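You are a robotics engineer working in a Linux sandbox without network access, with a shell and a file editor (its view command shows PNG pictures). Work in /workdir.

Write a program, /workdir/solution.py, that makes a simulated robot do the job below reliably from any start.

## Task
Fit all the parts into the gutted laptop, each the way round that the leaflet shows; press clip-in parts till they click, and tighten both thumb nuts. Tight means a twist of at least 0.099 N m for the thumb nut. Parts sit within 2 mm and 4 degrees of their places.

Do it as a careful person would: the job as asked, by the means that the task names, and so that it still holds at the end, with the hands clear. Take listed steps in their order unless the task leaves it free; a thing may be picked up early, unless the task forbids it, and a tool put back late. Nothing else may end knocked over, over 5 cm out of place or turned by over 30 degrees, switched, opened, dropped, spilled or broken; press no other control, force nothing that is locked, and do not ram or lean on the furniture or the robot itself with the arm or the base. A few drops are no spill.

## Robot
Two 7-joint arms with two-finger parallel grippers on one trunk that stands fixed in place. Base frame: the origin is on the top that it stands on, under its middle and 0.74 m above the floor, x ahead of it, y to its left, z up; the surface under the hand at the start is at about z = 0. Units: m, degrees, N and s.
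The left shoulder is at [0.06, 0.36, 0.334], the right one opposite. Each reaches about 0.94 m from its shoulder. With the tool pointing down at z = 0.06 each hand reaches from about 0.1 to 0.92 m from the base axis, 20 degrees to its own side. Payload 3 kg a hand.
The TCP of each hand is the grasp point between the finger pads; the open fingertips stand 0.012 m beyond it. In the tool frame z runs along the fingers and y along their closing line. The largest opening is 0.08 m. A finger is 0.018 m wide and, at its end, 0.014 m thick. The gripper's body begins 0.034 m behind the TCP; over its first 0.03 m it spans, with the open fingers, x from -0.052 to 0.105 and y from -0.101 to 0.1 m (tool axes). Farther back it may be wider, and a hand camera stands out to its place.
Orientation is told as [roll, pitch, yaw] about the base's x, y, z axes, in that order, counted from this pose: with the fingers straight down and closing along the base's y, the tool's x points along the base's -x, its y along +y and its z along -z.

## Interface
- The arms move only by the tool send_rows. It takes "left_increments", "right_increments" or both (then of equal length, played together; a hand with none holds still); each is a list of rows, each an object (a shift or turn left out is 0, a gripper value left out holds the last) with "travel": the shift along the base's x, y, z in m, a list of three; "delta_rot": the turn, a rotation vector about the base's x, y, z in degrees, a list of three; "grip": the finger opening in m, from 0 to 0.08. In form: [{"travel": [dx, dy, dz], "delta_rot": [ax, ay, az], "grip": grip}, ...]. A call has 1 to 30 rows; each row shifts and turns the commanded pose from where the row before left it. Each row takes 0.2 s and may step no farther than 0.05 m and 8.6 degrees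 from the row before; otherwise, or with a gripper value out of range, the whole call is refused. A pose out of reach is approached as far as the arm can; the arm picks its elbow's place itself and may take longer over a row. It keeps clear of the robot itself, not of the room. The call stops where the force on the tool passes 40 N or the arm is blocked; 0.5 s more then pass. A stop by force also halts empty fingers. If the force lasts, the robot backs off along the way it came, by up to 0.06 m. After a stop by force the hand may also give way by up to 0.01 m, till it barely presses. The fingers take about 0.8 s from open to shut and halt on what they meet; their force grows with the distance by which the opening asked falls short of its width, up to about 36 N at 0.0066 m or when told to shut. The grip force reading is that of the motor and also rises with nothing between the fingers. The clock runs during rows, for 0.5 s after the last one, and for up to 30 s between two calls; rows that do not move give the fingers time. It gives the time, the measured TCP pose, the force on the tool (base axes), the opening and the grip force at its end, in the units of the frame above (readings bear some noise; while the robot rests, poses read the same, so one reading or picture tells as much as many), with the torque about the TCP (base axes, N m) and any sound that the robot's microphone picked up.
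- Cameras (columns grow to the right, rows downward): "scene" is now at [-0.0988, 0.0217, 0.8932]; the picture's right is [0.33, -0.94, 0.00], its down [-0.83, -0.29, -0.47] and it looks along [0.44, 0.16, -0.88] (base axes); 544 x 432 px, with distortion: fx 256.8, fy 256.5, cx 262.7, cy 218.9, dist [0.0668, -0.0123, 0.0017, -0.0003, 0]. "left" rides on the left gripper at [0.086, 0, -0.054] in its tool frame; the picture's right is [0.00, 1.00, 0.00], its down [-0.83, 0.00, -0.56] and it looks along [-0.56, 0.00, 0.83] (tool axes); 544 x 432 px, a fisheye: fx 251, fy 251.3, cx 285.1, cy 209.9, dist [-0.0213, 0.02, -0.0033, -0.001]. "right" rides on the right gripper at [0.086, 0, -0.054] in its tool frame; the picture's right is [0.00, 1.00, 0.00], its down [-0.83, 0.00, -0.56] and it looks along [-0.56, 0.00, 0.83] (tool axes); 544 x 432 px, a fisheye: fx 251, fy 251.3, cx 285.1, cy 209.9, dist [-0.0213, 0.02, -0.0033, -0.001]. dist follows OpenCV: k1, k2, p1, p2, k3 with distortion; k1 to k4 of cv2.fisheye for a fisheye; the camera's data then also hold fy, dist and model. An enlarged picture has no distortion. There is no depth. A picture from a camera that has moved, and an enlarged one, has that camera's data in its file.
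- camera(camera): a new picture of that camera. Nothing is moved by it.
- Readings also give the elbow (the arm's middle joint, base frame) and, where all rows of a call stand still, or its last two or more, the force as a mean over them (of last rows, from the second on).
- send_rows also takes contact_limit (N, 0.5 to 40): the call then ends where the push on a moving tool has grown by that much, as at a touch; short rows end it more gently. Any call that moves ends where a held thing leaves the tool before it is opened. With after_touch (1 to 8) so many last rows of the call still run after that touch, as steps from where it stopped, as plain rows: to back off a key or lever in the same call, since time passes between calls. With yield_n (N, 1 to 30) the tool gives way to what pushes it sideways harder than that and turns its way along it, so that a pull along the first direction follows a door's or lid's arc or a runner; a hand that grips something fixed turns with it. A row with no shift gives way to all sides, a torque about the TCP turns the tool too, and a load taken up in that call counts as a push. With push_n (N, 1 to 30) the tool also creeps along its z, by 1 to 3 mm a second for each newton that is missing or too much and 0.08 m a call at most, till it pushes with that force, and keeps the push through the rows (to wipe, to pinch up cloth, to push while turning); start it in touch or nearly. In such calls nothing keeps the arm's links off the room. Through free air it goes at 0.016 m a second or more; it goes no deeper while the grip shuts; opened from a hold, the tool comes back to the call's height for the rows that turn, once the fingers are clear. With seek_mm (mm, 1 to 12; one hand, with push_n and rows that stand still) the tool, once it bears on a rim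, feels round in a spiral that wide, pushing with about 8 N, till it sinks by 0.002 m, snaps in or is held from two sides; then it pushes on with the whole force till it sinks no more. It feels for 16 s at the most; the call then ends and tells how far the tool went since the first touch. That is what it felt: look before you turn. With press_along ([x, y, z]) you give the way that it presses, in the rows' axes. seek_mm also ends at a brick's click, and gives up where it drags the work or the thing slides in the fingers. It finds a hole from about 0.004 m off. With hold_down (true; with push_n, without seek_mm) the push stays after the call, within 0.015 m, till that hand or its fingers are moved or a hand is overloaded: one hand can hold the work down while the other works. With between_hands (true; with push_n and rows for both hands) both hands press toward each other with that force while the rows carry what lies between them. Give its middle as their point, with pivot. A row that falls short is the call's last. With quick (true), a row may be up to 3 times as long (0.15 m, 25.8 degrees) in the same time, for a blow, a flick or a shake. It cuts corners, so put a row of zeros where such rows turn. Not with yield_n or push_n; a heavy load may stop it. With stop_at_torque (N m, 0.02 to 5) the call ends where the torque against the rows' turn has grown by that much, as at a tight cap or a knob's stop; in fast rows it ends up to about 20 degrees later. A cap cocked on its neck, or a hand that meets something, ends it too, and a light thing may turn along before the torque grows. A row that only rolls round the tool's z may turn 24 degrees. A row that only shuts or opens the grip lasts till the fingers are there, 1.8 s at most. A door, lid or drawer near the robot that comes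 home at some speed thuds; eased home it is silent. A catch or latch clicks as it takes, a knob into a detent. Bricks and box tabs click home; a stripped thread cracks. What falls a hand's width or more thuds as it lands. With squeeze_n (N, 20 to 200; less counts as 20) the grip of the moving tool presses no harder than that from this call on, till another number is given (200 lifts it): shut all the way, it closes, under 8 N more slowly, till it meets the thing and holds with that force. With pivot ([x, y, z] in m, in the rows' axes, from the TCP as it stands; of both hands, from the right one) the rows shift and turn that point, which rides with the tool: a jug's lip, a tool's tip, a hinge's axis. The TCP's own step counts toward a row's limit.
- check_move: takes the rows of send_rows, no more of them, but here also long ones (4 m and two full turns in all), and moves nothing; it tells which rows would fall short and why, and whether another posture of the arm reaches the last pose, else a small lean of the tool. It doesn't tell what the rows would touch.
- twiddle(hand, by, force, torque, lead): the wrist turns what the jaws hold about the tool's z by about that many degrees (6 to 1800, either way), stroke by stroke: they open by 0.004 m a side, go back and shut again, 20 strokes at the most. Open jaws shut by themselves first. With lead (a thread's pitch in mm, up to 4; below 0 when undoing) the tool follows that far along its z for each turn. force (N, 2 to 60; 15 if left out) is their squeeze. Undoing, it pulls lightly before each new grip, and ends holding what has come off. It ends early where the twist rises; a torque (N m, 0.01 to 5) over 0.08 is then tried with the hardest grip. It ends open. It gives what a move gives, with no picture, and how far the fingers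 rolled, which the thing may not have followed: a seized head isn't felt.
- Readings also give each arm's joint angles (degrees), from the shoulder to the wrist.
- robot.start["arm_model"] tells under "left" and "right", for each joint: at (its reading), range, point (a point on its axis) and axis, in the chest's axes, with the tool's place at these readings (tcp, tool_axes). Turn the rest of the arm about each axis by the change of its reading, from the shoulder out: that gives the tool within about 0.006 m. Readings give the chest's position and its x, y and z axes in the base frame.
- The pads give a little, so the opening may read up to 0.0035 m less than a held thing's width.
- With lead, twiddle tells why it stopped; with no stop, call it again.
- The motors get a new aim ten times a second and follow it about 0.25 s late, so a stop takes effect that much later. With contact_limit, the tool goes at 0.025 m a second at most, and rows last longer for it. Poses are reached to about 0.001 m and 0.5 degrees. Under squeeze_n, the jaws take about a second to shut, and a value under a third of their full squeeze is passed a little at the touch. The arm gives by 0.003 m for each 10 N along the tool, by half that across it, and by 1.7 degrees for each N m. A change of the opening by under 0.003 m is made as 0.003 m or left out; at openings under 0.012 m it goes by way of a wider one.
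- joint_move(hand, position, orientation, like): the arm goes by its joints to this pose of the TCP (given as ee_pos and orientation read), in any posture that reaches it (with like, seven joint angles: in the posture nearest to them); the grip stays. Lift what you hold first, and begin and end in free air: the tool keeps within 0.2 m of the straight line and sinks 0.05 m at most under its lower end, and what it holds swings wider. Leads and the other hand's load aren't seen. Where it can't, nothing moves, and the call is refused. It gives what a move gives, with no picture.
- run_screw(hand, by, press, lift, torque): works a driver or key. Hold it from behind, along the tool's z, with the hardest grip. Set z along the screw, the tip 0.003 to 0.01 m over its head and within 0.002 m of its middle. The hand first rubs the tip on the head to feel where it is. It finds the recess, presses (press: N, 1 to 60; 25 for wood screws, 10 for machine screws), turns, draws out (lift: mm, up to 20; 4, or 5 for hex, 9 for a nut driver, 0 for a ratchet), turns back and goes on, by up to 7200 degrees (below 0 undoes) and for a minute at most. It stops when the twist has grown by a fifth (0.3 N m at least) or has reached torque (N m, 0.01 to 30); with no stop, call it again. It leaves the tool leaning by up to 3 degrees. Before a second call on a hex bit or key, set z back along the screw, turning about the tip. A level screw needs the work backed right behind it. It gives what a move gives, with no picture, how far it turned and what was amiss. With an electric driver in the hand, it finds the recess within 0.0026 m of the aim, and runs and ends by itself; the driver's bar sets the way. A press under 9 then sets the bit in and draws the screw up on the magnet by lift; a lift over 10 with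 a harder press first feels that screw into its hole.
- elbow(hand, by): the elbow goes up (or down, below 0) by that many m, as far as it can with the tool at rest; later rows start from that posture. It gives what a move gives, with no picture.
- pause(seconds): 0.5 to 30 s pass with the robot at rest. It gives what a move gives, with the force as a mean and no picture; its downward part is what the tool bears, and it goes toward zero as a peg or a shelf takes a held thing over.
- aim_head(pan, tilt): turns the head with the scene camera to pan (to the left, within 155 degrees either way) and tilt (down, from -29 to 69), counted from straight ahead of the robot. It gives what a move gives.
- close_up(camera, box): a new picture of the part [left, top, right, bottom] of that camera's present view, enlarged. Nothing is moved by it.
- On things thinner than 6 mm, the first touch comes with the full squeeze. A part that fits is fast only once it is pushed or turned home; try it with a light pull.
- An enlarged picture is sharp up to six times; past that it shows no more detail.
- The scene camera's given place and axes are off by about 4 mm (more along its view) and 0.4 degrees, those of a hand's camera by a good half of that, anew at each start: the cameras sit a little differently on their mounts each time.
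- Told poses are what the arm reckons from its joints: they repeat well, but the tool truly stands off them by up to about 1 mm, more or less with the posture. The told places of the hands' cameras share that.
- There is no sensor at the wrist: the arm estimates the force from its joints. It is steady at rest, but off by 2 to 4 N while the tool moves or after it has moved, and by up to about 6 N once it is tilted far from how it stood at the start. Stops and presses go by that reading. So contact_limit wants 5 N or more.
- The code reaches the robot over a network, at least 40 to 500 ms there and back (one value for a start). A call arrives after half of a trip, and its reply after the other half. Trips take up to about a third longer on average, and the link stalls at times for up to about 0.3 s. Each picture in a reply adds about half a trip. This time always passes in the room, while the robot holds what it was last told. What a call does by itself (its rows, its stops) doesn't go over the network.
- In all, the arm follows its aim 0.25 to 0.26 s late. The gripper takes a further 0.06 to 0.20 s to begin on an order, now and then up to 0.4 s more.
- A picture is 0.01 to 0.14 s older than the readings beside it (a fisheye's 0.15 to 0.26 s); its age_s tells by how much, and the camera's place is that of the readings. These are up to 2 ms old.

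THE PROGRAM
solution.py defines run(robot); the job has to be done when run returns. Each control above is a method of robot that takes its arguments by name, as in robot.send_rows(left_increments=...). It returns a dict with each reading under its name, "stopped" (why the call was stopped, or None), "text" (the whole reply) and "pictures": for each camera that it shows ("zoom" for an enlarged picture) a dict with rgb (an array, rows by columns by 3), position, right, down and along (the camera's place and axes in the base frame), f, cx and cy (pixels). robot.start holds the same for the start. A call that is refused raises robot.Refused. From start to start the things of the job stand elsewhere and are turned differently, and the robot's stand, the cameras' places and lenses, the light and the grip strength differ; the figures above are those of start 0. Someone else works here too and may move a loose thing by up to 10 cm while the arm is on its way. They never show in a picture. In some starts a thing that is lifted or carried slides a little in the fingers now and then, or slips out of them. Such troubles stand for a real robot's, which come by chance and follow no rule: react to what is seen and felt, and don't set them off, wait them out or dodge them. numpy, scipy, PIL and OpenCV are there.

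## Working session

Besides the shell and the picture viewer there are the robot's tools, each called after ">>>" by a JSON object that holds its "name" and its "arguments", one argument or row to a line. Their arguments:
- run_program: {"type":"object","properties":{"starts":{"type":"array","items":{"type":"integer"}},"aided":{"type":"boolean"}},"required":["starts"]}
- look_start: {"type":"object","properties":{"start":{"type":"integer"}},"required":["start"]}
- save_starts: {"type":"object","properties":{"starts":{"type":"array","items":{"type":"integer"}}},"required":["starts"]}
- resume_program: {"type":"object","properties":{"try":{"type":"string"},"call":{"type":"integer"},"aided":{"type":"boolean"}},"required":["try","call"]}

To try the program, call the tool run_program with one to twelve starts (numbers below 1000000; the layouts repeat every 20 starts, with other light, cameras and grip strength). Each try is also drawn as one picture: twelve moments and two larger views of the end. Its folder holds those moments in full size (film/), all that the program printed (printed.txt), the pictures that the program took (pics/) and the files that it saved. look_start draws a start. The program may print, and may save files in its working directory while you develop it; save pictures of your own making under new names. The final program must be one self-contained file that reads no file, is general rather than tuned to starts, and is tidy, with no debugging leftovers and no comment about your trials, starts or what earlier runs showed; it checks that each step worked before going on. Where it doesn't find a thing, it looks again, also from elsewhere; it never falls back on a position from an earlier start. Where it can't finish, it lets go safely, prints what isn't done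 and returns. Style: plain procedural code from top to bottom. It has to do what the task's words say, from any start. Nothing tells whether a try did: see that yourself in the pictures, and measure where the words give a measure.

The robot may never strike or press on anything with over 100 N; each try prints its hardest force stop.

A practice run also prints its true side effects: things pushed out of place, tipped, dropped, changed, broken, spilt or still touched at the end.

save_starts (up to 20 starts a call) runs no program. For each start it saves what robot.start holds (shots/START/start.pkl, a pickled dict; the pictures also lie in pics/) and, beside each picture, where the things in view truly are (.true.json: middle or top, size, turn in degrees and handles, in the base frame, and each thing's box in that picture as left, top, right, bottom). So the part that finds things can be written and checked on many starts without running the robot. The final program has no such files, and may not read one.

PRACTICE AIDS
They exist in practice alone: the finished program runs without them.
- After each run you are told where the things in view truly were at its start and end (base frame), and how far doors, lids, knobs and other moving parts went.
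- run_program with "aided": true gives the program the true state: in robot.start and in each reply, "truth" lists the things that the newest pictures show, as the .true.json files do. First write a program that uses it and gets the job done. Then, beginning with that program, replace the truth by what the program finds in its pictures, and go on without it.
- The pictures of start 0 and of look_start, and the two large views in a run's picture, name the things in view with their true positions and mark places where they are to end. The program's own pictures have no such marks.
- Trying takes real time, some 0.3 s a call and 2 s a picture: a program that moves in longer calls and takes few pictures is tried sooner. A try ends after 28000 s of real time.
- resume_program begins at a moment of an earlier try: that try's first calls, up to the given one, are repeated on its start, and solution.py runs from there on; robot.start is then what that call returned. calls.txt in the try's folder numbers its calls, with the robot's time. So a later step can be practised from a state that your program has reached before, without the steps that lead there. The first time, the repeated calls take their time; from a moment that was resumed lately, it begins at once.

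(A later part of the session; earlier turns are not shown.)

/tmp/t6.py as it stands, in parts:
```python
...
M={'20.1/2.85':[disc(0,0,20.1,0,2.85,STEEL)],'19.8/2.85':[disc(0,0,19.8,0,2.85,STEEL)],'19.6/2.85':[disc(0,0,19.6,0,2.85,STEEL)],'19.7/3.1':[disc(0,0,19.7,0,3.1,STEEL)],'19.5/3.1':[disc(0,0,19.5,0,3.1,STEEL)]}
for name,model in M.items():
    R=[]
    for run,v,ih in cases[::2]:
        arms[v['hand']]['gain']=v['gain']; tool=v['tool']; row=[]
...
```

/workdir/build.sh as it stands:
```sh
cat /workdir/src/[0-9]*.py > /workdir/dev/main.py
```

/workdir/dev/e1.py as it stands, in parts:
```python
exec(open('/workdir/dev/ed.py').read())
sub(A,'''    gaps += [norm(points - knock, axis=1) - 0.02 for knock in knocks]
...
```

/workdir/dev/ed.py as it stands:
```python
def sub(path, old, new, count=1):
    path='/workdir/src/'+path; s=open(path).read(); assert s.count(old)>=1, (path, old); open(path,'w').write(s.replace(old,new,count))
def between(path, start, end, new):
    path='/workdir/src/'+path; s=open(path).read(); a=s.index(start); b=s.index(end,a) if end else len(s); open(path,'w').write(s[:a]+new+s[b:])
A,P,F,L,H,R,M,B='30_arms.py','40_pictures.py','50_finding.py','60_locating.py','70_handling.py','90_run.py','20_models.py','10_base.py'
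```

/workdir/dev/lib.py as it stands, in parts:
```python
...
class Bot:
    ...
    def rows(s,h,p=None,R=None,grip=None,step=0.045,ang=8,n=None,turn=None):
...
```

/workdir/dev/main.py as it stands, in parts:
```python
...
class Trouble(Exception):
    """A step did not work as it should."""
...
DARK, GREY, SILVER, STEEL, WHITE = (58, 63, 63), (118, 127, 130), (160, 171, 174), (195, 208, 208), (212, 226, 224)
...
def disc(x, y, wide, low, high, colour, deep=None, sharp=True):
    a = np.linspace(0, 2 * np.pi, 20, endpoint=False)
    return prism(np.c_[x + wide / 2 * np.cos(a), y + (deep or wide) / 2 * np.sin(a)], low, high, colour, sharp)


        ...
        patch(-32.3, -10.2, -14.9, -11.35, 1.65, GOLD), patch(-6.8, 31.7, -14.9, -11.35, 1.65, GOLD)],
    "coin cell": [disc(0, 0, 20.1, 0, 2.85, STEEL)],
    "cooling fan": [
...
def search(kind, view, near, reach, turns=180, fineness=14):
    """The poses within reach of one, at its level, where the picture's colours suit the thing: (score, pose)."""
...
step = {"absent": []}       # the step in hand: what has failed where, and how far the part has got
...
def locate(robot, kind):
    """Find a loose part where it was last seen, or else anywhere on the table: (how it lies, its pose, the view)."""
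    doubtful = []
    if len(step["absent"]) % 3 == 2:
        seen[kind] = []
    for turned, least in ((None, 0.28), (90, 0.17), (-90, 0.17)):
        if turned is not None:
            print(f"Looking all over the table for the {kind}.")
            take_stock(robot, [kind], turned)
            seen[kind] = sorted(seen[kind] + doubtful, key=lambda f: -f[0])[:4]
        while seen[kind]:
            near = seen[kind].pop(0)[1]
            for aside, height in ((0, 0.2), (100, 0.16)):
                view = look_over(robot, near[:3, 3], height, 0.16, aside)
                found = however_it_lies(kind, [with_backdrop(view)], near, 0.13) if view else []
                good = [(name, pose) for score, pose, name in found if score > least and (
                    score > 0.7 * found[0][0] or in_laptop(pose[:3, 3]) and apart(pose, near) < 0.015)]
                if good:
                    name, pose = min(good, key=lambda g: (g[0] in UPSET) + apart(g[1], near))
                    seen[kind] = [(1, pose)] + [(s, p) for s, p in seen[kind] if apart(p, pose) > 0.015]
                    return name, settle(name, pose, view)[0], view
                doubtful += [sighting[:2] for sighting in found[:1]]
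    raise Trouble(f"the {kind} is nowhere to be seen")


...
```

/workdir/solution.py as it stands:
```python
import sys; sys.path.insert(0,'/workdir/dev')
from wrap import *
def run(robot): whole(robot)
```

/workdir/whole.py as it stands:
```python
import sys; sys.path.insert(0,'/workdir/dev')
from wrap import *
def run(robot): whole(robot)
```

```bash
cd /workdir && python - <<'E'
s=open('/tmp/t6.py').read()
a=s.index("M={"); b=s.index("for name,model")
s=s[:a]+'''M={'19.5/3.1':[disc(0,0,19.5,0,3.1,STEEL)],'19.5/3.25':[disc(0,0,19.5,0,3.25,STEEL)],'19.6/3.25':[disc(0,0,19.6,0,3.25,STEEL)],'19.6/3.4':[disc(0,0,19.6,0,3.4,STEEL)],'19.4/3.25':[disc(0,0,19.4,0,3.25,STEEL)],'19.6/-.2..3.2':[disc(0,0,19.6,-.2,3.2,STEEL)]}
'''+s[b:].replace('cases[::2]','cases')
open('/tmp/t6.py','w').write(s)
E
python /tmp/t6.py
```

```text
57
19.5/3.1 shares [0.65 0.85 0.78] ray 0.36±0.67 across -0.26±0.36 slid wins 0 57
19.5/3.25 shares [0.65 0.84 0.77] ray 0.66±0.65 across -0.13±0.34 slid wins 0 57
19.6/3.25 shares [0.64 0.82 0.77] ray 0.90±0.62 across -0.14±0.36 slid wins 1 57
19.6/3.4 shares [0.58 0.72 0.75] ray 0.79±0.84 across -0.01±0.32 slid wins 1 57
19.4/3.25 shares [0.66 0.84 0.77] ray 0.49±0.68 across -0.13±0.34 slid wins 1 57
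19.6/-.2..3.2 shares [0.64 0.83 0.83] ray 0.22±0.88 across -0.08±0.32 slid wins 2 57
```

```bash
cd /workdir && python - <<'E'
exec(open('/workdir/dev/ed.py').read())
sub(M,'"coin cell": [disc(0, 0, 20.1, 0, 2.85, STEEL)]','"coin cell": [disc(0, 0, 19.5, 0, 3.1, STEEL)]')
E
sh build.sh
python - <<'E'
import glob,re,collections
tot=collections.Counter(); fails=[]; n=0; rows=[]
for d in sorted(glob.glob('/workdir/runs/0[67][0-9]_start*')):
    run=d.split('/')[-1]
    if run[:3] not in ('064','065','066','068','069','070','078'): continue
    L=open(d+'/log.txt').read(); n+=1
    for m in re.finditer(r'FAILED (\d+) (.*)',L): fails.append((run,m[2]))
    for t in set(re.findall(r'SAY Trouble: (.*)',L)):
        tot[re.sub(r'(left|right)','X',t)[:70]]+=1
    if 'STEP 6 coin' in L:
        S=L.split('STEP 6 coin')[1].split('STEP 7')[0]
        g=re.search(r'<pick [\d.]+s \((.*?)\)',S); gg=re.findall(r'gap ([\d.]+) gf ([\d.]+)',S.split('fit best_of')[0])[-1]
        ins=re.search(r'<inspect [\d.]+s (.*)',S)
        rows.append((run,g and g[1],gg,re.search(r'<set_in [\d.]+s (.*)',S) and re.search(r'<set_in [\d.]+s (.*)',S)[1],ins and ins[1],S.count('SAY')))
print(n,fails)
for t,k in tot.most_common(45): print(k,t)
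for r in rows:
    if r[-1] or abs(float(r[1].split()[4]))>4: print(r)
import numpy as np
print(np.percentile([abs(float(r[1].split()[4])) for r in rows if r[1]],[25,50,75,90]))
E
```

```text
84 [('065_start42', 'port board'), ('065_start42', 'battery'), ('065_start42', 'speaker'), ('065_start56', 'thumb nut'), ('065_start56', 'hinge cover'), ('065_start56', 'hinge cover'), ('065_start56', 'charging jack'), ('065_start56', 'hard disk'), ('065_start56', 'battery'), ('065_start56', 'speaker'), ('065_start56', 'speaker'), ('068_start109', 'cooling fan'), ('070_start126', 'thumb nut'), ('070_start135', 'wifi card'), ('078_start138', 'wifi card')]
25 the X arm was stopped: stopped (X hand): the held thing X the tool; th
14 the hinge cover has slid too far in the fingers.
9 the thumb nut is not where it was.
7 the coin cell has slid too far in the fingers.
7 the X hand has no clear way to its aim.
7 the X hand was stopped: stopped in row 4 (X hand): the held thing X th
5 the hinge cover is not where it was.
4 the cooling fan is not where it was.
4 the heat sink is not where it was.
4 the thumb nut does not go home.
4 the speaker is not where it was.
3 the hard disk is not where it was.
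3 the X hand was stopped: stopped in row 5 (X hand): the held thing X th
3 the battery is not where it was.
3 the X hand does not feel the laptop's floor.
2 the X camera does not see the laptop where it was.
2 the charging jack does not lie X in its place.
2 the ram module has slipped out.
2 the wifi card is nowhere to be seen.
2 the coin cell does not lie X in its place.
2 the fingers met something on their way to the coin cell.
1 the charging jack does not go home.
1 the speaker has slid too far in the fingers.
1 the laptop is not where it was.
1 the battery is nowhere to be seen.
1 the port board is nowhere to be seen.
1 the speaker does not get down beside the thumb nut.
1 the speaker is nowhere to be seen.
1 the thumb nut is nowhere to be seen.
1 the laptop is not to be found.
1 the thumb nut has slid too far in the fingers.
1 the hinge cover does not lie X in its place.
1 the thumb nut does not lie X in its place.
1 the hinge cover does not go into its place.
1 the X hand fell short of its aim.
1 the speaker does not go into its place.
1 the port board has slid too far in the fingers.
1 the wifi card has slid too far in the fingers.
1 the X hand was stopped: stopped in row 3 (X hand): the held thing X th
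1 the battery has slid too far in the fingers.
1 the cooling fan is nowhere to be seen.
1 the main board has slipped out.
1 the main board does not lie X in its place.
1 the cooling fan does not go into its place.
1 the fingers did not close on the thumb nut.
('064_start20', '-0.37 -0.81 -1.25 | -4.23 -0.23 0.05', ('0.0', '21.4'), '2.6', '(-0.03 0.02 1.76 | -0.50 0.03 -0.30)', 0)
('064_start21', '-0.93 0.59 -0.78 | 4.53 -0.27 0.08', ('0.0', '24.1'), '2.8', '(0.45 0.71 0.85 | 0.32 1.61 0.13)', 0)
('064_start26', '-0.30 0.33 -1.90 | -4.27 0.37 -0.05', ('0.0', '31.4'), '3.8', '(0.82 -0.21 0.92 | 0.45 1.82 0.07)', 0)
('064_start43', '-0.87 0.45 -1.34 | 4.49 -0.57 0.03', ('0.0', '26.4'), '3.2', '(0.43 -0.31 1.60 | -0.24 0.20 -0.24)', 0)
('064_start49', '0.20 -0.53 -1.22 | -0.11 -0.26 0.16', ('0.0', '26.8'), '3.4', '(-0.44 0.66 1.10 | -0.14 0.49 0.40)', 2)
('065_start30', '-0.34 -0.85 -0.93 | -6.13 -0.79 -0.17', ('0.0', '24.3'), '2.9', '(0.74 0.45 0.80 | 0.51 1.81 0.16)', 0)
('065_start40', '0.22 -0.88 -1.04 | -5.74 -0.54 -0.27', ('0.0', '23.8'), '2.9', '(0.24 0.03 1.51 | -0.31 0.05 0.00)', 0)
('065_start42', '0.09 1.01 -0.55 | 4.60 0.79 -0.03', ('0.0', '31.2'), '2.4', '(0.58 0.01 0.65 | -0.22 1.53 0.09)', 0)
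('065_start55', '-0.38 0.54 -0.82 | 4.49 0.57 -0.01', ('0.0', '27.9'), '2.5', '(0.29 -0.16 0.74 | 0.61 2.12 -0.13)', 0)
('066_start45', '-0.79 1.14 -1.44 | 5.07 -0.59 0.37', ('0.0', '28.0'), '2.2', '(0.39 0.11 0.51 | 0.38 1.20 -0.23)', 1)
('066_start70', '-0.33 -0.45 -0.92 | -4.43 -0.61 0.05', ('0.0', '23.4'), '2.5', '(0.48 0.27 0.49 | 0.17 1.88 -0.02)', 0)
('066_start75', '-0.25 -0.09 -0.96 | -4.42 0.15 0.08', ('0.0', '28.8'), '2.9', '(0.46 0.27 0.61 | 1.07 2.21 0.16)', 0)
('068_start109', '0.04 0.93 -1.55 | 5.92 -1.10 0.17', ('0.0', '29.2'), '3.1', '(-0.38 0.47 1.46 | -0.07 0.33 0.38)', 1)
('068_start60', '0.01 -1.09 -0.88 | -6.01 -0.68 0.11', ('0.0', '31.1'), '3.4', '(0.43 0.35 1.85 | -0.11 0.20 -0.10)', 0)
('068_start61', '0.49 1.55 -1.64 | 4.09 -0.22 -0.08', ('0.0', '27.0'), '2.6', '(0.41 0.17 1.47 | 0.09 -0.72 -0.12)', 0)
('068_start65', '-0.41 -0.46 -1.00 | -4.62 -0.30 -0.13', ('0.0', '23.1'), '2.9', '(-0.23 0.05 1.75 | -0.30 0.19 0.10)', 0)
('068_start66', '-0.24 -0.61 -1.19 | -5.39 0.50 -0.17', ('0.0', '23.8'), '2.6', '(0.48 0.25 0.36 | 0.16 1.71 0.20)', 1)
('069_start112', '-0.46 0.02 -0.11 | -2.93 0.76 -0.03', ('0.0', '26.8'), '2.0', '(0.27 0.01 1.86 | 0.23 1.01 0.00)', 2)
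('069_start118', '-0.73 -0.68 -0.49 | -6.24 1.25 0.33', ('0.0', '30.6'), '2.3', '(0.50 0.15 0.76 | 0.65 1.59 0.23)', 1)
('069_start129', '-0.38 0.58 -1.83 | 4.46 -0.84 0.00', ('0.0', '27.8'), '1.9', '(-0.17 0.73 1.20 | 0.09 0.50 0.31)', 0)
('070_start125', '-0.49 -0.59 -0.81 | -4.45 -0.30 -0.26', ('0.0', '19.6'), '2.6', '(-0.05 0.26 1.69 | -0.11 0.70 0.07)', 0)
('070_start126', '-0.31 -0.30 -0.97 | -4.87 0.47 0.11', ('0.0', '28.0'), '3.2', '(0.54 -0.05 0.47 | 0.84 1.76 0.08)', 0)
('070_start128', '-0.29 0.36 -1.05 | 3.61 0.96 0.04', ('0.0', '27.5'), '2.6', '(-0.54 -0.05 0.86 | 0.82 -0.88 -0.15)', 1)
('078_start136', '-0.22 -1.09 -0.83 | -4.24 0.41 -0.07', ('0.0185', '33.0'), '2.5', '(-0.29 0.22 0.82 | 0.55 -1.88 -0.09)', 0)
('078_start137', '-0.38 -0.25 -0.76 | -4.76 -0.34 -0.03', ('0.0182', '32.1'), '2.7', '(0.02 0.34 0.87 | 0.89 -1.66 -0.31)', 0)
('078_start141', '-0.05 -0.44 -1.27 | -4.81 0.69 0.32', ('0.0185', '33.3'), '3.0', '(0.66 0.29 0.64 | 0.04 1.75 0.06)', 0)
('078_start142', '-0.62 -1.12 -0.97 | -5.26 1.01 -0.12', ('0.0178', '39.7'), '3.0', 'False', 4)
('078_start143', '-0.27 0.45 -0.47 | 3.67 -0.46 0.10', ('0.0185', '32.0'), '1.9', 'False', 3)
[1.7325 3.335  4.2475 4.852 ]
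```

```bash
cd /workdir && python - <<'E'
exec(open('/workdir/dev/ed.py').read())
sub(L,'''    raise Trouble(f"the {kind} is nowhere to be seen")''','''    step["absent"].clear()
    raise Trouble(f"the {kind} is nowhere to be seen")''')
E
sh build.sh; python dev/unused.py; cp whole.py solution.py
```

```text
unused global run
long [] 2015 lines
```

>>> {"name": "run_program", "arguments": {
  "starts": [148,149,150,151,152,153,154,155,156,157,158,159]
}}

```text
start 148: the program ran to its end; ended at 2789 s after 1697 calls; force stops 0; side effects: none; picture: runs/079_start148/film.png
truly, at the start (base frame, m): gutted laptop middle [0.295, 0.212, 0.009], turned -89.0 degrees; main board middle [0.306, 0.665, 0.016], turned -155.0 degrees; heat sink middle [0.372, 0.48, 0.009], turned -80.0 degrees; cooling fan middle [0.363, 0.619, 0.005], turned -75.0 degrees; port board middle [0.448, -0.157, 0.005], turned 58.0 degrees; laptop speaker middle [0.474, -0.061, 0.005], turned 118.0 degrees; laptop speaker middle [0.111, 0.123, 0.005], turned 19.0 degrees; processor middle [0.207, -0.132, 0.015], turned -91.0 degrees; ram module middle [0.202, -0.058, 0.016], turned -91.0 degrees; ram module middle [0.264, -0.059, 0.016], turned -91.0 degrees; solid state stick middle [0.265, -0.157, 0.016], turned -91.0 degrees; wifi card middle [0.207, -0.192, 0.016], turned -91.0 degrees; coin cell middle [0.26, -0.229, 0.016], turned -91.0 degrees; thumb nut middle [0.559, 0.042, 0.005], turned 111.0 degrees; charging jack middle [0.397, -0.039, 0.006], turned -176.0 degrees; hinge cover middle [0.355, 0.007, 0.005], turned 179.0 degrees
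truly, at the end (base frame, m): gutted laptop middle [0.334, 0.213, 0.009], turned -91.0 degrees; main board middle [0.367, 0.181, 0.022], turned -91.0 degrees; heat sink middle [0.392, 0.299, 0.019], turned -91.0 degrees; cooling fan middle [0.389, 0.335, 0.015], turned -91.0 degrees; port board middle [0.329, 0.35, 0.017], turned -89.0 degrees; laptop speaker middle [0.262, 0.065, 0.015], turned 89.0 degrees; laptop speaker middle [0.265, 0.362, 0.015], turned 89.0 degrees; ram module middle [0.343, 0.143, 0.02], turned -91.0 degrees; ram module middle [0.393, 0.143, 0.02], turned -91.0 degrees; solid state stick middle [0.328, 0.237, 0.02], turned -91.0 degrees; wifi card middle [0.395, 0.092, 0.02], turned -91.0 degrees; thumb nut middle [0.354, 0.249, 0.028], turned -148.0 degrees; charging jack middle [0.404, 0.054, 0.016], turned -91.0 degrees; hinge cover middle [0.438, 0.155, 0.015], turned -90.0 degrees; hinge cover middle [0.44, 0.269, 0.015], turned -91.0 degrees; slim hard disk middle [0.263, 0.129, 0.014], turned -91.0 degrees
6 coin cell is not where it was.; 10 thumb nut is not where it was.

start 149: the program ran to its end; ended at 3107 s after 1646 calls; force stops 2, the hardest at 40 N; side effects: none; picture: runs/079_start149/film.png
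truly, at the start (base frame, m): gutted laptop middle [0.318, 0.51, 0.009], turned -89.0 degrees; main board middle [0.148, 0.834, 0.016], turned -16.0 degrees; heat sink middle [0.411, 0.814, 0.009], turned -100.0 degrees; cooling fan middle [0.228, 0.99, 0.005], turned -127.0 degrees; port board middle [0.524, 0.022, 0.005], turned -128.0 degrees; laptop speaker middle [0.489, 0.323, 0.005], turned -77.0 degrees; laptop speaker middle [0.367, -0.025, 0.005], turned 92.0 degrees; processor middle [0.228, 0.169, 0.015], turned -95.0 degrees; ram module middle [0.229, 0.243, 0.016], turned -95.0 degrees; ram module middle [0.291, 0.238, 0.016], turned -95.0 degrees; solid state stick middle [0.284, 0.14, 0.016], turned -95.0 degrees; wifi card middle [0.223, 0.109, 0.016], turned -95.0 degrees; coin cell middle [0.274, 0.069, 0.016], turned -95.0 degrees; thumb nut middle [0.443, 0.152, 0.005], turned 83.0 degrees; charging jack middle [0.439, 0.212, 0.006], turned -140.0 degrees; hinge cover middle [0.378, 0.047, 0.005], turned -20.0 degrees
truly, at the end (base frame, m): gutted laptop middle [0.355, 0.513, 0.009], turned -90.0 degrees; main board middle [0.389, 0.481, 0.022], turned -90.0 degrees; heat sink middle [0.412, 0.599, 0.019], turned -90.0 degrees; cooling fan middle [0.408, 0.635, 0.015], turned -90.0 degrees; port board middle [0.349, 0.65, 0.017], turned -90.0 degrees; laptop speaker middle [0.285, 0.364, 0.015], turned 90.0 degrees; laptop speaker middle [0.285, 0.66, 0.015], turned -90.0 degrees; processor middle [0.405, 0.549, 0.019], turned -90.0 degrees; ram module middle [0.365, 0.443, 0.02], turned -90.0 degrees; ram module middle [0.415, 0.443, 0.02], turned -90.0 degrees; solid state stick middle [0.349, 0.537, 0.02], turned -90.0 degrees;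 wifi card middle [0.417, 0.392, 0.02], turned -90.0 degrees; coin cell middle [0.367, 0.392, 0.02], turned 116.0 degrees; thumb nut middle [0.375, 0.549, 0.028], turned 66.0 degrees; charging jack middle [0.427, 0.355, 0.015], turned -90.0 degrees; hinge cover middle [0.46, 0.57, 0.015], turned 90.0 degrees
0 right hand has no clear way to its aim. x3; 7 left arm was stopped: stopped (left hand): held thing left t; 7 left hand was stopped: stopped in row 3 (left hand): held th

start 150: the program ran to its end; ended at 2920 s after 1844 calls; force stops 0; side effects: none; picture: runs/079_start150/film.png
truly, at the start (base frame, m): gutted laptop middle [0.289, 0.047, 0.009], turned -90.0 degrees; main board middle [0.291, 0.545, 0.016], turned -40.0 degrees; heat sink middle [0.351, 0.315, 0.009], turned -81.0 degrees; port board middle [0.453, -0.299, 0.005], turned 17.0 degrees; laptop speaker middle [0.353, -0.449, 0.005], turned -113.0 degrees; laptop speaker middle [0.45, -0.199, 0.005], turned 46.0 degrees; processor middle [0.204, -0.274, 0.015], turned -88.0 degrees; ram module middle [0.195, -0.2, 0.016], turned -88.0 degrees; ram module middle [0.257, -0.198, 0.016], turned -88.0 degrees; solid state stick middle [0.263, -0.295, 0.016], turned -88.0 degrees; wifi card middle [0.207, -0.334, 0.016], turned -88.0 degrees; coin cell middle [0.262, -0.368, 0.016], turned -88.0 degrees; thumb nut middle [0.133, -0.016, 0.005], turned 42.0 degrees; charging jack middle [0.134, -0.081, 0.006], turned -49.0 degrees; hinge cover middle [0.074, -0.219, 0.005], turned -47.0 degrees; hinge cover middle [0.015, -0.093, 0.005], turned -140.0 degrees
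truly, at the end (base frame, m): gutted laptop middle [0.289, 0.047, 0.009], turned -90.0 degrees; main board middle [0.323, 0.016, 0.022], turned -90.0 degrees; heat sink middle [0.346, 0.134, 0.019], turned -90.0 degrees; cooling fan middle [0.343, 0.17, 0.015], turned -90.0 degrees; port board middle [0.282, 0.184, 0.017], turned -90.0 degrees; laptop speaker middle [0.218, 0.195, 0.015], turned -90.0 degrees; laptop speaker middle [0.219, -0.101, 0.015], turned 90.0 degrees; ram module middle [0.299, -0.022, 0.02], turned -90.0 degrees; ram module middle [0.349, -0.022, 0.02], turned -90.0 degrees; solid state stick middle [0.283, 0.071, 0.02], turned -90.0 degrees; wifi card middle [0.352, -0.073, 0.02], turned -89.0 degrees; hinge cover middle [0.394, 0.105, 0.015], turned 90.0 degrees; hinge cover middle [0.394, -0.009, 0.015], turned -90.0 degrees; slim hard disk middle [0.219, -0.038, 0.014], turned -90.0 degrees; flat battery pack middle [0.219, 0.091, 0.015], turned -90.0 degrees
0 left hand was stopped: stopped in row 3 (left hand): held th; 0 main board does not go home.; 0 main board does not lie right in its place.; 13 left hand has no clear way to its aim.; 13 right hand has no clear way to its aim.; 13 right hand does not get into narrow place.

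start 151: the program ran to its end; ended at 2497 s after 1635 calls; force stops 0; side effects: none; picture: runs/079_start151/film.png
truly, at the start (base frame, m): gutted laptop middle [0.335, 0.31, 0.009], turned -90.0 degrees; main board middle [0.202, 0.652, 0.018], turned 3.0 degrees; heat sink middle [0.422, 0.573, 0.009], turned -83.0 degrees; cooling fan middle [0.449, 0.794, 0.005], turned 94.0 degrees; port board middle [0.096, 0.172, 0.005], turned -97.0 degrees; laptop speaker middle [0.593, -0.04, 0.005], turned 76.0 degrees; laptop speaker middle [0.385, -0.147, 0.005], turned 75.0 degrees; processor middle [0.247, -0.039, 0.015], turned -87.0 degrees; ram module middle [0.237, 0.034, 0.016], turned -87.0 degrees; ram module middle [0.299, 0.038, 0.016], turned -87.0 degrees; solid state stick middle [0.307, -0.06, 0.016], turned -87.0 degrees; wifi card middle [0.251, -0.099, 0.016], turned -87.0 degrees; coin cell middle [0.307, -0.132, 0.016], turned -87.0 degrees; thumb nut middle [0.19, 0.289, 0.005], turned 145.0 degrees; charging jack middle [0.45, 0.04, 0.006], turned 113.0 degrees; hinge cover middle [0.622, 0.086, 0.005], turned 177.0 degrees
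truly, at the end (base frame, m): gutted laptop middle [0.335, 0.311, 0.009], turned -90.0 degrees; main board middle [0.37, 0.28, 0.022], turned -90.0 degrees; heat sink middle [0.392, 0.399, 0.019], turned -89.0 degrees; cooling fan middle [0.389, 0.435, 0.015], turned -90.0 degrees; port board middle [0.329, 0.448, 0.017], turned -90.0 degrees; laptop speaker middle [0.265, 0.163, 0.015], turned 90.0 degrees; laptop speaker middle [0.265, 0.459, 0.015], turned -90.0 degrees; processor middle [0.385, 0.348, 0.019], turned -90.0 degrees; ram module middle [0.396, 0.242, 0.02], turned -90.0 degrees; ram module middle [0.346, 0.242, 0.02], turned -90.0 degrees; solid state stick middle [0.329, 0.336, 0.02], turned -90.0 degrees; wifi card middle [0.398, 0.191, 0.02], turned -90.0 degrees; thumb nut middle [0.415, 0.348, 0.028], turned -140.0 degrees; charging jack middle [0.408, 0.154, 0.016], turned -90.0 degrees; hinge cover middle [0.44, 0.255, 0.015], turned -90.0 degrees; hinge cover middle [0.44, 0.369, 0.015], turned 90.0 degrees
4 ram module is not where it was.; 5 Looking all over table for ram module.

start 152: the program ran to its end; ended at 3031 s after 1829 calls; force stops 0; side effects: none; picture: runs/079_start152/film.png
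truly, at the start (base frame, m): gutted laptop middle [0.346, 0.073, 0.009], turned -92.0 degrees; main board middle [0.367, 0.551, 0.015], turned -81.0 degrees; heat sink middle [0.405, 0.342, 0.009], turned -90.0 degrees; cooling fan middle [0.407, 0.461, 0.005], turned -86.0 degrees; port board middle [0.376, -0.249, 0.005], turned -109.0 degrees; laptop speaker middle [0.631, -0.024, 0.005], turned 178.0 degrees; laptop speaker middle [0.517, -0.058, 0.005], turned 101.0 degrees; processor middle [0.244, -0.274, 0.015], turned -91.0 degrees; ram module middle [0.239, -0.2, 0.016], turned -91.0 degrees; ram module middle [0.301, -0.201, 0.016], turned -91.0 degrees; solid state stick middle [0.301, -0.299, 0.016], turned -91.0 degrees; wifi card middle [0.242, -0.334, 0.016], turned -91.0 degrees; coin cell middle [0.295, -0.371, 0.016], turned -91.0 degrees; thumb nut middle [0.516, 0.0, 0.005], turned -167.0 degrees; thumb nut middle [0.174, 0.098, 0.005], turned 180.0 degrees; charging jack middle [0.178, -0.274, 0.006], turned -15.0 degrees
truly, at the end (base frame, m): gutted laptop middle [0.345, 0.073, 0.009], turned -91.0 degrees; main board middle [0.378, 0.04, 0.022], turned -91.0 degrees; heat sink middle [0.404, 0.157, 0.019], turned -92.0 degrees; cooling fan middle [0.402, 0.194, 0.015], turned -91.0 degrees; port board middle [0.342, 0.21, 0.017], turned -92.0 degrees; laptop speaker middle [0.279, 0.222, 0.015], turned -91.0 degrees; laptop speaker middle [0.271, -0.074, 0.015], turned 89.0 degrees; ram module middle [0.353, 0.003, 0.02], turned -91.0 degrees; ram module middle [0.403, 0.001, 0.02], turned -91.0 degrees; solid state stick middle [0.339, 0.097, 0.02], turned -91.0 degrees; wifi card middle [0.404, -0.05, 0.02], turned -91.0 degrees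; coin cell middle [0.354, -0.048, 0.02], turned -101.0 degrees; thumb nut middle [0.426, 0.107, 0.028], turned 180.0 degrees; charging jack middle [0.413, -0.087, 0.016], turned -91.0 degrees; hinge cover middle [0.451, 0.127, 0.015], turned 89.0 degrees; hinge cover middle [0.449, 0.013, 0.015], turned -91.0 degrees
6 fingers did not close on coin cell.; 6 coin cell is not where it was. x8; 6 Looking all over table for coin cell. x3

start 153: the program ran to its end; ended at 2139 s after 1367 calls; force stops 0; side effects: none; picture: runs/079_start153/film.png
truly, at the start (base frame, m): gutted laptop middle [0.285, 0.26, 0.009], turned -90.0 degrees; main board middle [0.124, 0.599, 0.016], turned 142.0 degrees; heat sink middle [0.354, 0.567, 0.009], turned -100.0 degrees; cooling fan middle [0.348, 0.776, 0.005], turned 142.0 degrees; port board middle [0.4, -0.081, 0.005], turned -16.0 degrees; laptop speaker middle [0.45, 0.033, 0.005], turned -60.0 degrees; laptop speaker middle [0.556, -0.127, 0.005], turned -150.0 degrees; processor middle [0.245, -0.059, 0.015], turned -86.0 degrees; ram module middle [0.234, 0.014, 0.016], turned -86.0 degrees; ram module middle [0.296, 0.019, 0.016], turned -86.0 degrees; solid state stick middle [0.305, -0.079, 0.016], turned -86.0 degrees; wifi card middle [0.25, -0.119, 0.016], turned -86.0 degrees; coin cell middle [0.306, -0.151, 0.016], turned -86.0 degrees; thumb nut middle [0.058, -0.123, 0.005], turned -68.0 degrees; thumb nut middle [0.088, 0.093, 0.005], turned -49.0 degrees; charging jack middle [-0.034, 0.077, 0.006], turned 153.0 degrees
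truly, at the end (base frame, m): gutted laptop middle [0.29, 0.267, 0.009], turned -90.0 degrees; main board middle [0.324, 0.235, 0.022], turned -89.0 degrees; heat sink middle [0.347, 0.354, 0.019], turned -91.0 degrees; cooling fan middle [0.343, 0.391, 0.015], turned -90.0 degrees; port board middle [0.283, 0.405, 0.017], turned -90.0 degrees; laptop speaker middle [0.45, 0.033, 0.005], turned -60.0 degrees; laptop speaker middle [0.556, -0.127, 0.005], turned -150.0 degrees; processor middle [0.339, 0.303, 0.019], turned -89.0 degrees; ram module middle [0.35, 0.198, 0.02], turned -89.0 degrees; ram module middle [0.3, 0.197, 0.02], turned -89.0 degrees; solid state stick middle [0.284, 0.291, 0.02], turned -89.0 degrees; wifi card middle [0.353, 0.147, 0.02], turned -90.0 degrees; coin cell middle [0.303, 0.146, 0.02], turned -86.0 degrees; thumb nut middle [0.369, 0.304, 0.028], turned -146.0 degrees; thumb nut middle [0.309, 0.303, 0.028], turned 30.0 degrees; charging jack middle [-0.034, 0.077, 0.006], turned 153.0 degrees
FAILED 11 thumb nut
the right hand fell short of its aim
FAILED 12 hinge cover
the right hand fell short of its aim
FAILED 13 hinge cover
the right hand fell short of its aim
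FAILED 14 charging jack
the right hand fell short of its aim
FAILED 15 hard disk
the right hand fell short of its aim
FAILED 16 battery
the right hand fell short of its aim
FAILED 17 speaker
the right hand fell short of its aim
FAILED 18 speaker
the right hand fell short of its aim
11 right hand fell short of its aim. x10; 12 right hand fell short of its aim. x10; 13 right hand fell short of its aim. x10; 14 right hand fell short of its aim. x10; 15 right hand fell short of its aim. x10; 16 right hand fell short of its aim. x10; 17 right hand fell short of its aim. x10; 18 right hand fell short of its aim. x10; 19 right hand fell short of its aim. x4

start 154: the program ran to its end; ended at 2701 s after 1784 calls; force stops 1, the hardest at 40 N; side effects: none; picture: runs/079_start154/film.png
truly, at the start (base frame, m): gutted laptop middle [0.324, 0.324, 0.009], turned -89.0 degrees; main board middle [0.234, 0.754, 0.018], turned 76.0 degrees; heat sink middle [0.431, 0.593, 0.009], turned -105.0 degrees; cooling fan middle [0.427, 0.819, 0.005], turned 166.0 degrees; port board middle [0.407, -0.003, 0.005], turned -126.0 degrees; laptop speaker middle [0.512, -0.089, 0.005], turned -3.0 degrees; laptop speaker middle [0.427, 0.086, 0.005], turned 86.0 degrees; processor middle [0.249, -0.012, 0.015], turned -90.0 degrees; ram module middle [0.243, 0.062, 0.016], turned -90.0 degrees; ram module middle [0.305, 0.062, 0.016], turned -90.0 degrees; solid state stick middle [0.307, -0.036, 0.016], turned -90.0 degrees; wifi card middle [0.249, -0.072, 0.016], turned -90.0 degrees; coin cell middle [0.303, -0.108, 0.016], turned -90.0 degrees; thumb nut middle [0.554, 0.235, 0.005], turned -85.0 degrees; charging jack middle [0.691, 0.169, 0.006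], turned -122.0 degrees; hinge cover middle [0.08, -0.087, 0.005], turned -159.0 degrees
truly, at the end (base frame, m): gutted laptop middle [0.364, 0.327, 0.009], turned -91.0 degrees; main board middle [0.395, 0.295, 0.024], turned -90.0 degrees; heat sink middle [0.418, 0.414, 0.022], turned -90.0 degrees; cooling fan middle [0.418, 0.449, 0.015], turned -91.0 degrees; port board middle [0.359, 0.464, 0.017], turned -89.0 degrees; laptop speaker middle [0.295, 0.475, 0.015], turned -90.0 degrees; laptop speaker middle [0.292, 0.179, 0.015], turned 89.0 degrees; ram module middle [0.371, 0.257, 0.021], turned -90.0 degrees; ram module middle [0.421, 0.258, 0.024], turned -90.0 degrees; solid state stick middle [0.354, 0.351, 0.02], turned -90.0 degrees; wifi card middle [0.423, 0.207, 0.024], turned -90.0 degrees; coin cell middle [0.373, 0.206, 0.021], turned -90.0 degrees; thumb nut middle [0.38, 0.363, 0.03], turned -11.0 degrees; charging jack middle [0.434, 0.168, 0.016], turned -91.0 degrees; hinge cover middle [0.468, 0.269, 0.015], turned -91.0 degrees; hinge cover middle [0.469, 0.383, 0.015], turned -91.0 degrees
16 battery does not lie right in its place.

start 155: the program ran to its end; ended at 2675 s after 1741 calls; force stops 0; side effects: none; picture: runs/079_start155/film.png
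truly, at the start (base frame, m): gutted laptop middle [0.282, 0.206, 0.009], turned -91.0 degrees; main board middle [0.275, 0.706, 0.015], turned 146.0 degrees; heat sink middle [0.331, 0.481, 0.009], turned -95.0 degrees; cooling fan middle [0.378, 0.694, 0.005], turned 7.0 degrees; port board middle [0.303, -0.131, 0.005], turned -106.0 degrees; laptop speaker middle [0.463, -0.188, 0.005], turned -49.0 degrees; laptop speaker middle [0.337, -0.037, 0.005], turned 159.0 degrees; processor middle [0.147, -0.118, 0.015], turned -92.0 degrees; ram module middle [0.144, -0.044, 0.016], turned -92.0 degrees; ram module middle [0.206, -0.045, 0.016], turned -92.0 degrees; solid state stick middle [0.205, -0.143, 0.016], turned -92.0 degrees; wifi card middle [0.146, -0.178, 0.016], turned -92.0 degrees; coin cell middle [0.199, -0.215, 0.016], turned -92.0 degrees; thumb nut middle [0.512, -0.096, 0.005], turned -5.0 degrees; charging jack middle [-0.062, 0.09, 0.006], turned 42.0 degrees; hinge cover middle [0.403, -0.151, 0.005], turned 105.0 degrees
truly, at the end (base frame, m): gutted laptop middle [0.282, 0.206, 0.009], turned -91.0 degrees; main board middle [0.315, 0.173, 0.022], turned -91.0 degrees; heat sink middle [0.342, 0.291, 0.019], turned -91.0 degrees; cooling fan middle [0.339, 0.327, 0.015], turned -91.0 degrees; port board middle [0.279, 0.343, 0.017], turned -92.0 degrees; laptop speaker middle [0.208, 0.06, 0.015], turned -91.0 degrees; laptop speaker middle [0.215, 0.355, 0.015], turned -92.0 degrees; ram module middle [0.291, 0.136, 0.02], turned -91.0 degrees; ram module middle [0.34, 0.135, 0.02], turned -91.0 degrees; solid state stick middle [0.276, 0.23, 0.02], turned -91.0 degrees; wifi card middle [0.342, 0.084, 0.02], turned -91.0 degrees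; coin cell middle [0.292, 0.085, 0.02], turned -98.0 degrees; thumb nut middle [0.303, 0.242, 0.028], turned 79.0 degrees; hinge cover middle [0.388, 0.26, 0.015], turned 89.0 degrees; hinge cover middle [0.386, 0.147, 0.015], turned -91.0 degrees; slim hard disk middle [0.21, 0.122, 0.014], turned -91.0 degrees
7 cooling fan has slipped out.

start 156: the program ran to its end; ended at 3270 s after 1772 calls; force stops 0; side effects: none; picture: runs/079_start156/film.png
truly, at the start (base frame, m): gutted laptop middle [0.281, 0.275, 0.009], turned -90.0 degrees; main board middle [0.136, 0.577, 0.015], turned 76.0 degrees; heat sink middle [0.375, 0.536, 0.009], turned -98.0 degrees; cooling fan middle [0.392, 0.67, 0.005], turned -107.0 degrees; port board middle [0.574, 0.107, 0.005], turned 119.0 degrees; laptop speaker middle [0.357, -0.143, 0.005], turned 106.0 degrees; laptop speaker middle [0.331, -0.246, 0.005], turned 89.0 degrees; processor middle [0.23, -0.036, 0.015], turned -91.0 degrees; ram module middle [0.225, 0.038, 0.016], turned -91.0 degrees; ram module middle [0.287, 0.036, 0.016], turned -91.0 degrees; solid state stick middle [0.287, -0.062, 0.016], turned -91.0 degrees; wifi card middle [0.228, -0.096, 0.016], turned -91.0 degrees; coin cell middle [0.281, -0.133, 0.016], turned -91.0 degrees; thumb nut middle [0.118, -0.117, 0.005], turned -22.0 degrees; thumb nut middle [0.389, 0.012, 0.005], turned -90.0 degrees; charging jack middle [0.373, -0.084, 0.006], turned 120.0 degrees
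truly, at the end (base frame, m): gutted laptop middle [0.322, 0.278, 0.009], turned -92.0 degrees; main board middle [0.354, 0.245, 0.022], turned -92.0 degrees; heat sink middle [0.382, 0.363, 0.019], turned -91.0 degrees; cooling fan middle [0.379, 0.399, 0.015], turned -92.0 degrees; port board middle [0.319, 0.415, 0.017], turned -90.0 degrees; laptop speaker middle [0.256, 0.428, 0.015], turned 88.0 degrees; laptop speaker middle [0.247, 0.132, 0.015], turned -92.0 degrees; processor middle [0.372, 0.313, 0.019], turned -91.0 degrees; ram module middle [0.329, 0.208, 0.02], turned -92.0 degrees; ram module middle [0.379, 0.206, 0.02], turned -92.0 degrees; solid state stick middle [0.316, 0.302, 0.02], turned -92.0 degrees; wifi card middle [0.38, 0.155, 0.02], turned -92.0 degrees; coin cell middle [0.33, 0.157, 0.02], turned -94.0 degrees; thumb nut middle [0.342, 0.314, 0.028], turned 140.0 degrees; thumb nut middle [0.402, 0.312, 0.028], turned -109.0 degrees; charging jack middle [0.389, 0.118, 0.016], turned -92.0 degrees
8 port board has slid too far in fingers.; 17 speaker is not where it was.; 17 left hand has no clear way to its aim.

start 157: the program ran to its end; ended at 2893 s after 1675 calls; force stops 4, the hardest at 40 N; side effects: none; picture: runs/079_start157/film.png
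truly, at the start (base frame, m): gutted laptop middle [0.325, 0.42, 0.009], turned -90.0 degrees; main board middle [0.207, 0.735, 0.018], turned -158.0 degrees; heat sink middle [0.438, 0.689, 0.009], turned -106.0 degrees; cooling fan middle [0.403, 0.876, 0.005], turned 6.0 degrees; port board middle [0.052, 0.166, 0.005], turned -114.0 degrees; laptop speaker middle [0.486, 0.099, 0.005], turned -89.0 degrees; laptop speaker middle [0.138, 0.267, 0.005], turned 4.0 degrees; processor middle [0.249, 0.088, 0.015], turned -90.0 degrees; ram module middle [0.243, 0.162, 0.016], turned -90.0 degrees; ram module middle [0.305, 0.162, 0.016], turned -90.0 degrees; solid state stick middle [0.307, 0.064, 0.016], turned -90.0 degrees; wifi card middle [0.249, 0.028, 0.016], turned -90.0 degrees; coin cell middle [0.303, -0.008, 0.016], turned -90.0 degrees; thumb nut middle [0.506, 0.046, 0.005], turned -42.0 degrees; thumb nut middle [0.539, 0.193, 0.005], turned -80.0 degrees; charging jack middle [0.467, 0.199, 0.006], turned -108.0 degrees
truly, at the end (base frame, m): gutted laptop middle [0.365, 0.422, 0.009], turned -91.0 degrees; main board middle [0.398, 0.39, 0.022], turned -91.0 degrees; heat sink middle [0.424, 0.508, 0.019], turned -92.0 degrees; cooling fan middle [0.421, 0.544, 0.015], turned -91.0 degrees; port board middle [0.361, 0.559, 0.017], turned -90.0 degrees; laptop speaker middle [0.292, 0.275, 0.015], turned -91.0 degrees; laptop speaker middle [0.297, 0.571, 0.015], turned -91.0 degrees; processor middle [0.415, 0.457, 0.019], turned -91.0 degrees; ram module middle [0.374, 0.352, 0.02], turned -91.0 degrees; ram module middle [0.424, 0.351, 0.02], turned -91.0 degrees; solid state stick middle [0.359, 0.446, 0.02], turned -91.0 degrees;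 wifi card middle [0.425, 0.3, 0.02], turned -91.0 degrees; coin cell middle [0.375, 0.301, 0.02], turned -93.0 degrees; thumb nut middle [0.445, 0.457, 0.028], turned -64.0 degrees; thumb nut middle [0.385, 0.458, 0.028], turned -101.0 degrees; charging jack middle [0.434, 0.263, 0.016], turned -91.0 degrees

start 158: the program ran to its end; ended at 2144 s after 1337 calls; force stops 0; side effects: none; picture: runs/079_start158/film.png
truly, at the start (base frame, m): gutted laptop middle [0.285, 0.26, 0.009], turned -90.0 degrees; main board middle [0.263, 0.683, 0.019], turned 176.0 degrees; heat sink middle [0.357, 0.537, 0.009], turned -95.0 degrees; cooling fan middle [0.355, 0.683, 0.005], turned -144.0 degrees; port board middle [0.328, 0.034, 0.005], turned -119.0 degrees; laptop speaker middle [0.566, 0.005, 0.005], turned 147.0 degrees; laptop speaker middle [0.114, -0.101, 0.005], turned 88.0 degrees; processor middle [0.201, -0.054, 0.015], turned -89.0 degrees; ram module middle [0.194, 0.02, 0.016], turned -89.0 degrees; ram module middle [0.256, 0.021, 0.016], turned -89.0 degrees; solid state stick middle [0.259, -0.077, 0.016], turned -89.0 degrees; wifi card middle [0.201, -0.114, 0.016], turned -89.0 degrees; coin cell middle [0.256, -0.149, 0.016], turned -89.0 degrees; thumb nut middle [0.336, -0.214, 0.005], turned 76.0 degrees; thumb nut middle [0.381, -0.139, 0.005], turned -61.0 degrees; charging jack middle [0.457, -0.193, 0.006], turned 25.0 degrees
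truly, at the end (base frame, m): gutted laptop middle [0.288, 0.266, 0.009], turned -90.0 degrees; main board middle [0.322, 0.234, 0.022], turned -90.0 degrees; heat sink middle [0.346, 0.353, 0.019], turned -90.0 degrees; cooling fan middle [0.342, 0.389, 0.015], turned -90.0 degrees; port board middle [0.282, 0.404, 0.017], turned -90.0 degrees; laptop speaker middle [0.566, 0.005, 0.005], turned 147.0 degrees; processor middle [0.337, 0.302, 0.019], turned -91.0 degrees; ram module middle [0.298, 0.196, 0.02], turned -90.0 degrees; ram module middle [0.348, 0.196, 0.02], turned -90.0 degrees; solid state stick middle [0.282, 0.29, 0.02], turned -90.0 degrees; wifi card middle [0.35, 0.145, 0.02], turned -90.0 degrees; coin cell middle [0.3, 0.145, 0.02], turned -92.0 degrees; thumb nut middle [0.367, 0.302, 0.028], turned -121.0 degrees; thumb nut middle [0.307, 0.302, 0.028], turned -77.0 degrees; charging jack middle [0.457, -0.193, 0.006], turned 25.0 degrees; hinge cover middle [0.258, -0.229, 0.005], turned 133.0 degrees
FAILED 11 thumb nut
the right hand fell short of its aim
FAILED 12 hinge cover
the right hand fell short of its aim
FAILED 13 hinge cover
the right hand fell short of its aim
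FAILED 14 charging jack
the right hand fell short of its aim
FAILED 15 hard disk
the right hand fell short of its aim
FAILED 16 battery
the right hand fell short of its aim
FAILED 17 speaker
the right hand fell short of its aim
FAILED 18 speaker
the right hand fell short of its aim
11 right hand fell short of its aim. x10; 12 right hand fell short of its aim. x10; 13 right hand fell short of its aim. x10; 14 right hand fell short of its aim. x10; 15 right hand fell short of its aim. x10; 16 right hand fell short of its aim. x10; 17 right hand fell short of its aim. x10; 18 right hand fell short of its aim. x10; 19 right hand fell short of its aim. x4

start 159: the program ran to its end; ended at 2632 s after 1665 calls; force stops 0; side effects: none; picture: runs/079_start159/film.png
truly, at the start (base frame, m): gutted laptop middle [0.317, 0.313, 0.009], turned -87.0 degrees; main board middle [0.369, 0.779, 0.016], turned -81.0 degrees; heat sink middle [0.41, 0.585, 0.009], turned -90.0 degrees; cooling fan middle [0.379, 0.709, 0.005], turned -85.0 degrees; port board middle [0.523, -0.006, 0.005], turned 98.0 degrees; laptop speaker middle [0.448, -0.124, 0.005], turned 98.0 degrees; laptop speaker middle [0.652, 0.039, 0.005], turned 109.0 degrees; processor middle [0.249, -0.012, 0.015], turned -90.0 degrees; ram module middle [0.243, 0.062, 0.016], turned -90.0 degrees; ram module middle [0.305, 0.062, 0.016], turned -90.0 degrees; solid state stick middle [0.307, -0.036, 0.016], turned -90.0 degrees; wifi card middle [0.249, -0.072, 0.016], turned -90.0 degrees; coin cell middle [0.303, -0.108, 0.016], turned -90.0 degrees; thumb nut middle [0.593, 0.147, 0.005], turned 99.0 degrees; thumb nut middle [0.48, 0.418, 0.005], turned 172.0 degrees; charging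 jack middle [0.46, -0.045, 0.006], turned -100.0 degrees
truly, at the end (base frame, m): gutted laptop middle [0.355, 0.314, 0.009], turned -89.0 degrees; main board middle [0.389, 0.283, 0.022], turned -89.0 degrees; heat sink middle [0.411, 0.402, 0.019], turned -89.0 degrees; cooling fan middle [0.406, 0.438, 0.015], turned -89.0 degrees; port board middle [0.346, 0.451, 0.017], turned -88.0 degrees; laptop speaker middle [0.282, 0.462, 0.015], turned -89.0 degrees; laptop speaker middle [0.287, 0.165, 0.015], turned -89.0 degrees; ram module middle [0.366, 0.245, 0.02], turned -89.0 degrees; ram module middle [0.416, 0.246, 0.02], turned -89.0 degrees; solid state stick middle [0.348, 0.338, 0.02], turned -89.0 degrees; wifi card middle [0.419, 0.195, 0.02], turned -89.0 degrees; coin cell middle [0.369, 0.194, 0.02], turned -91.0 degrees; thumb nut middle [0.374, 0.351, 0.028], turned -161.0 degrees; thumb nut middle [0.434, 0.352, 0.028], turned 160.0 degrees; charging jack middle [0.429, 0.157, 0.016], turned -89.0 degrees; hinge cover middle [0.459, 0.373, 0.015], turned -89.0 degrees
8 port board is not where it was.
```

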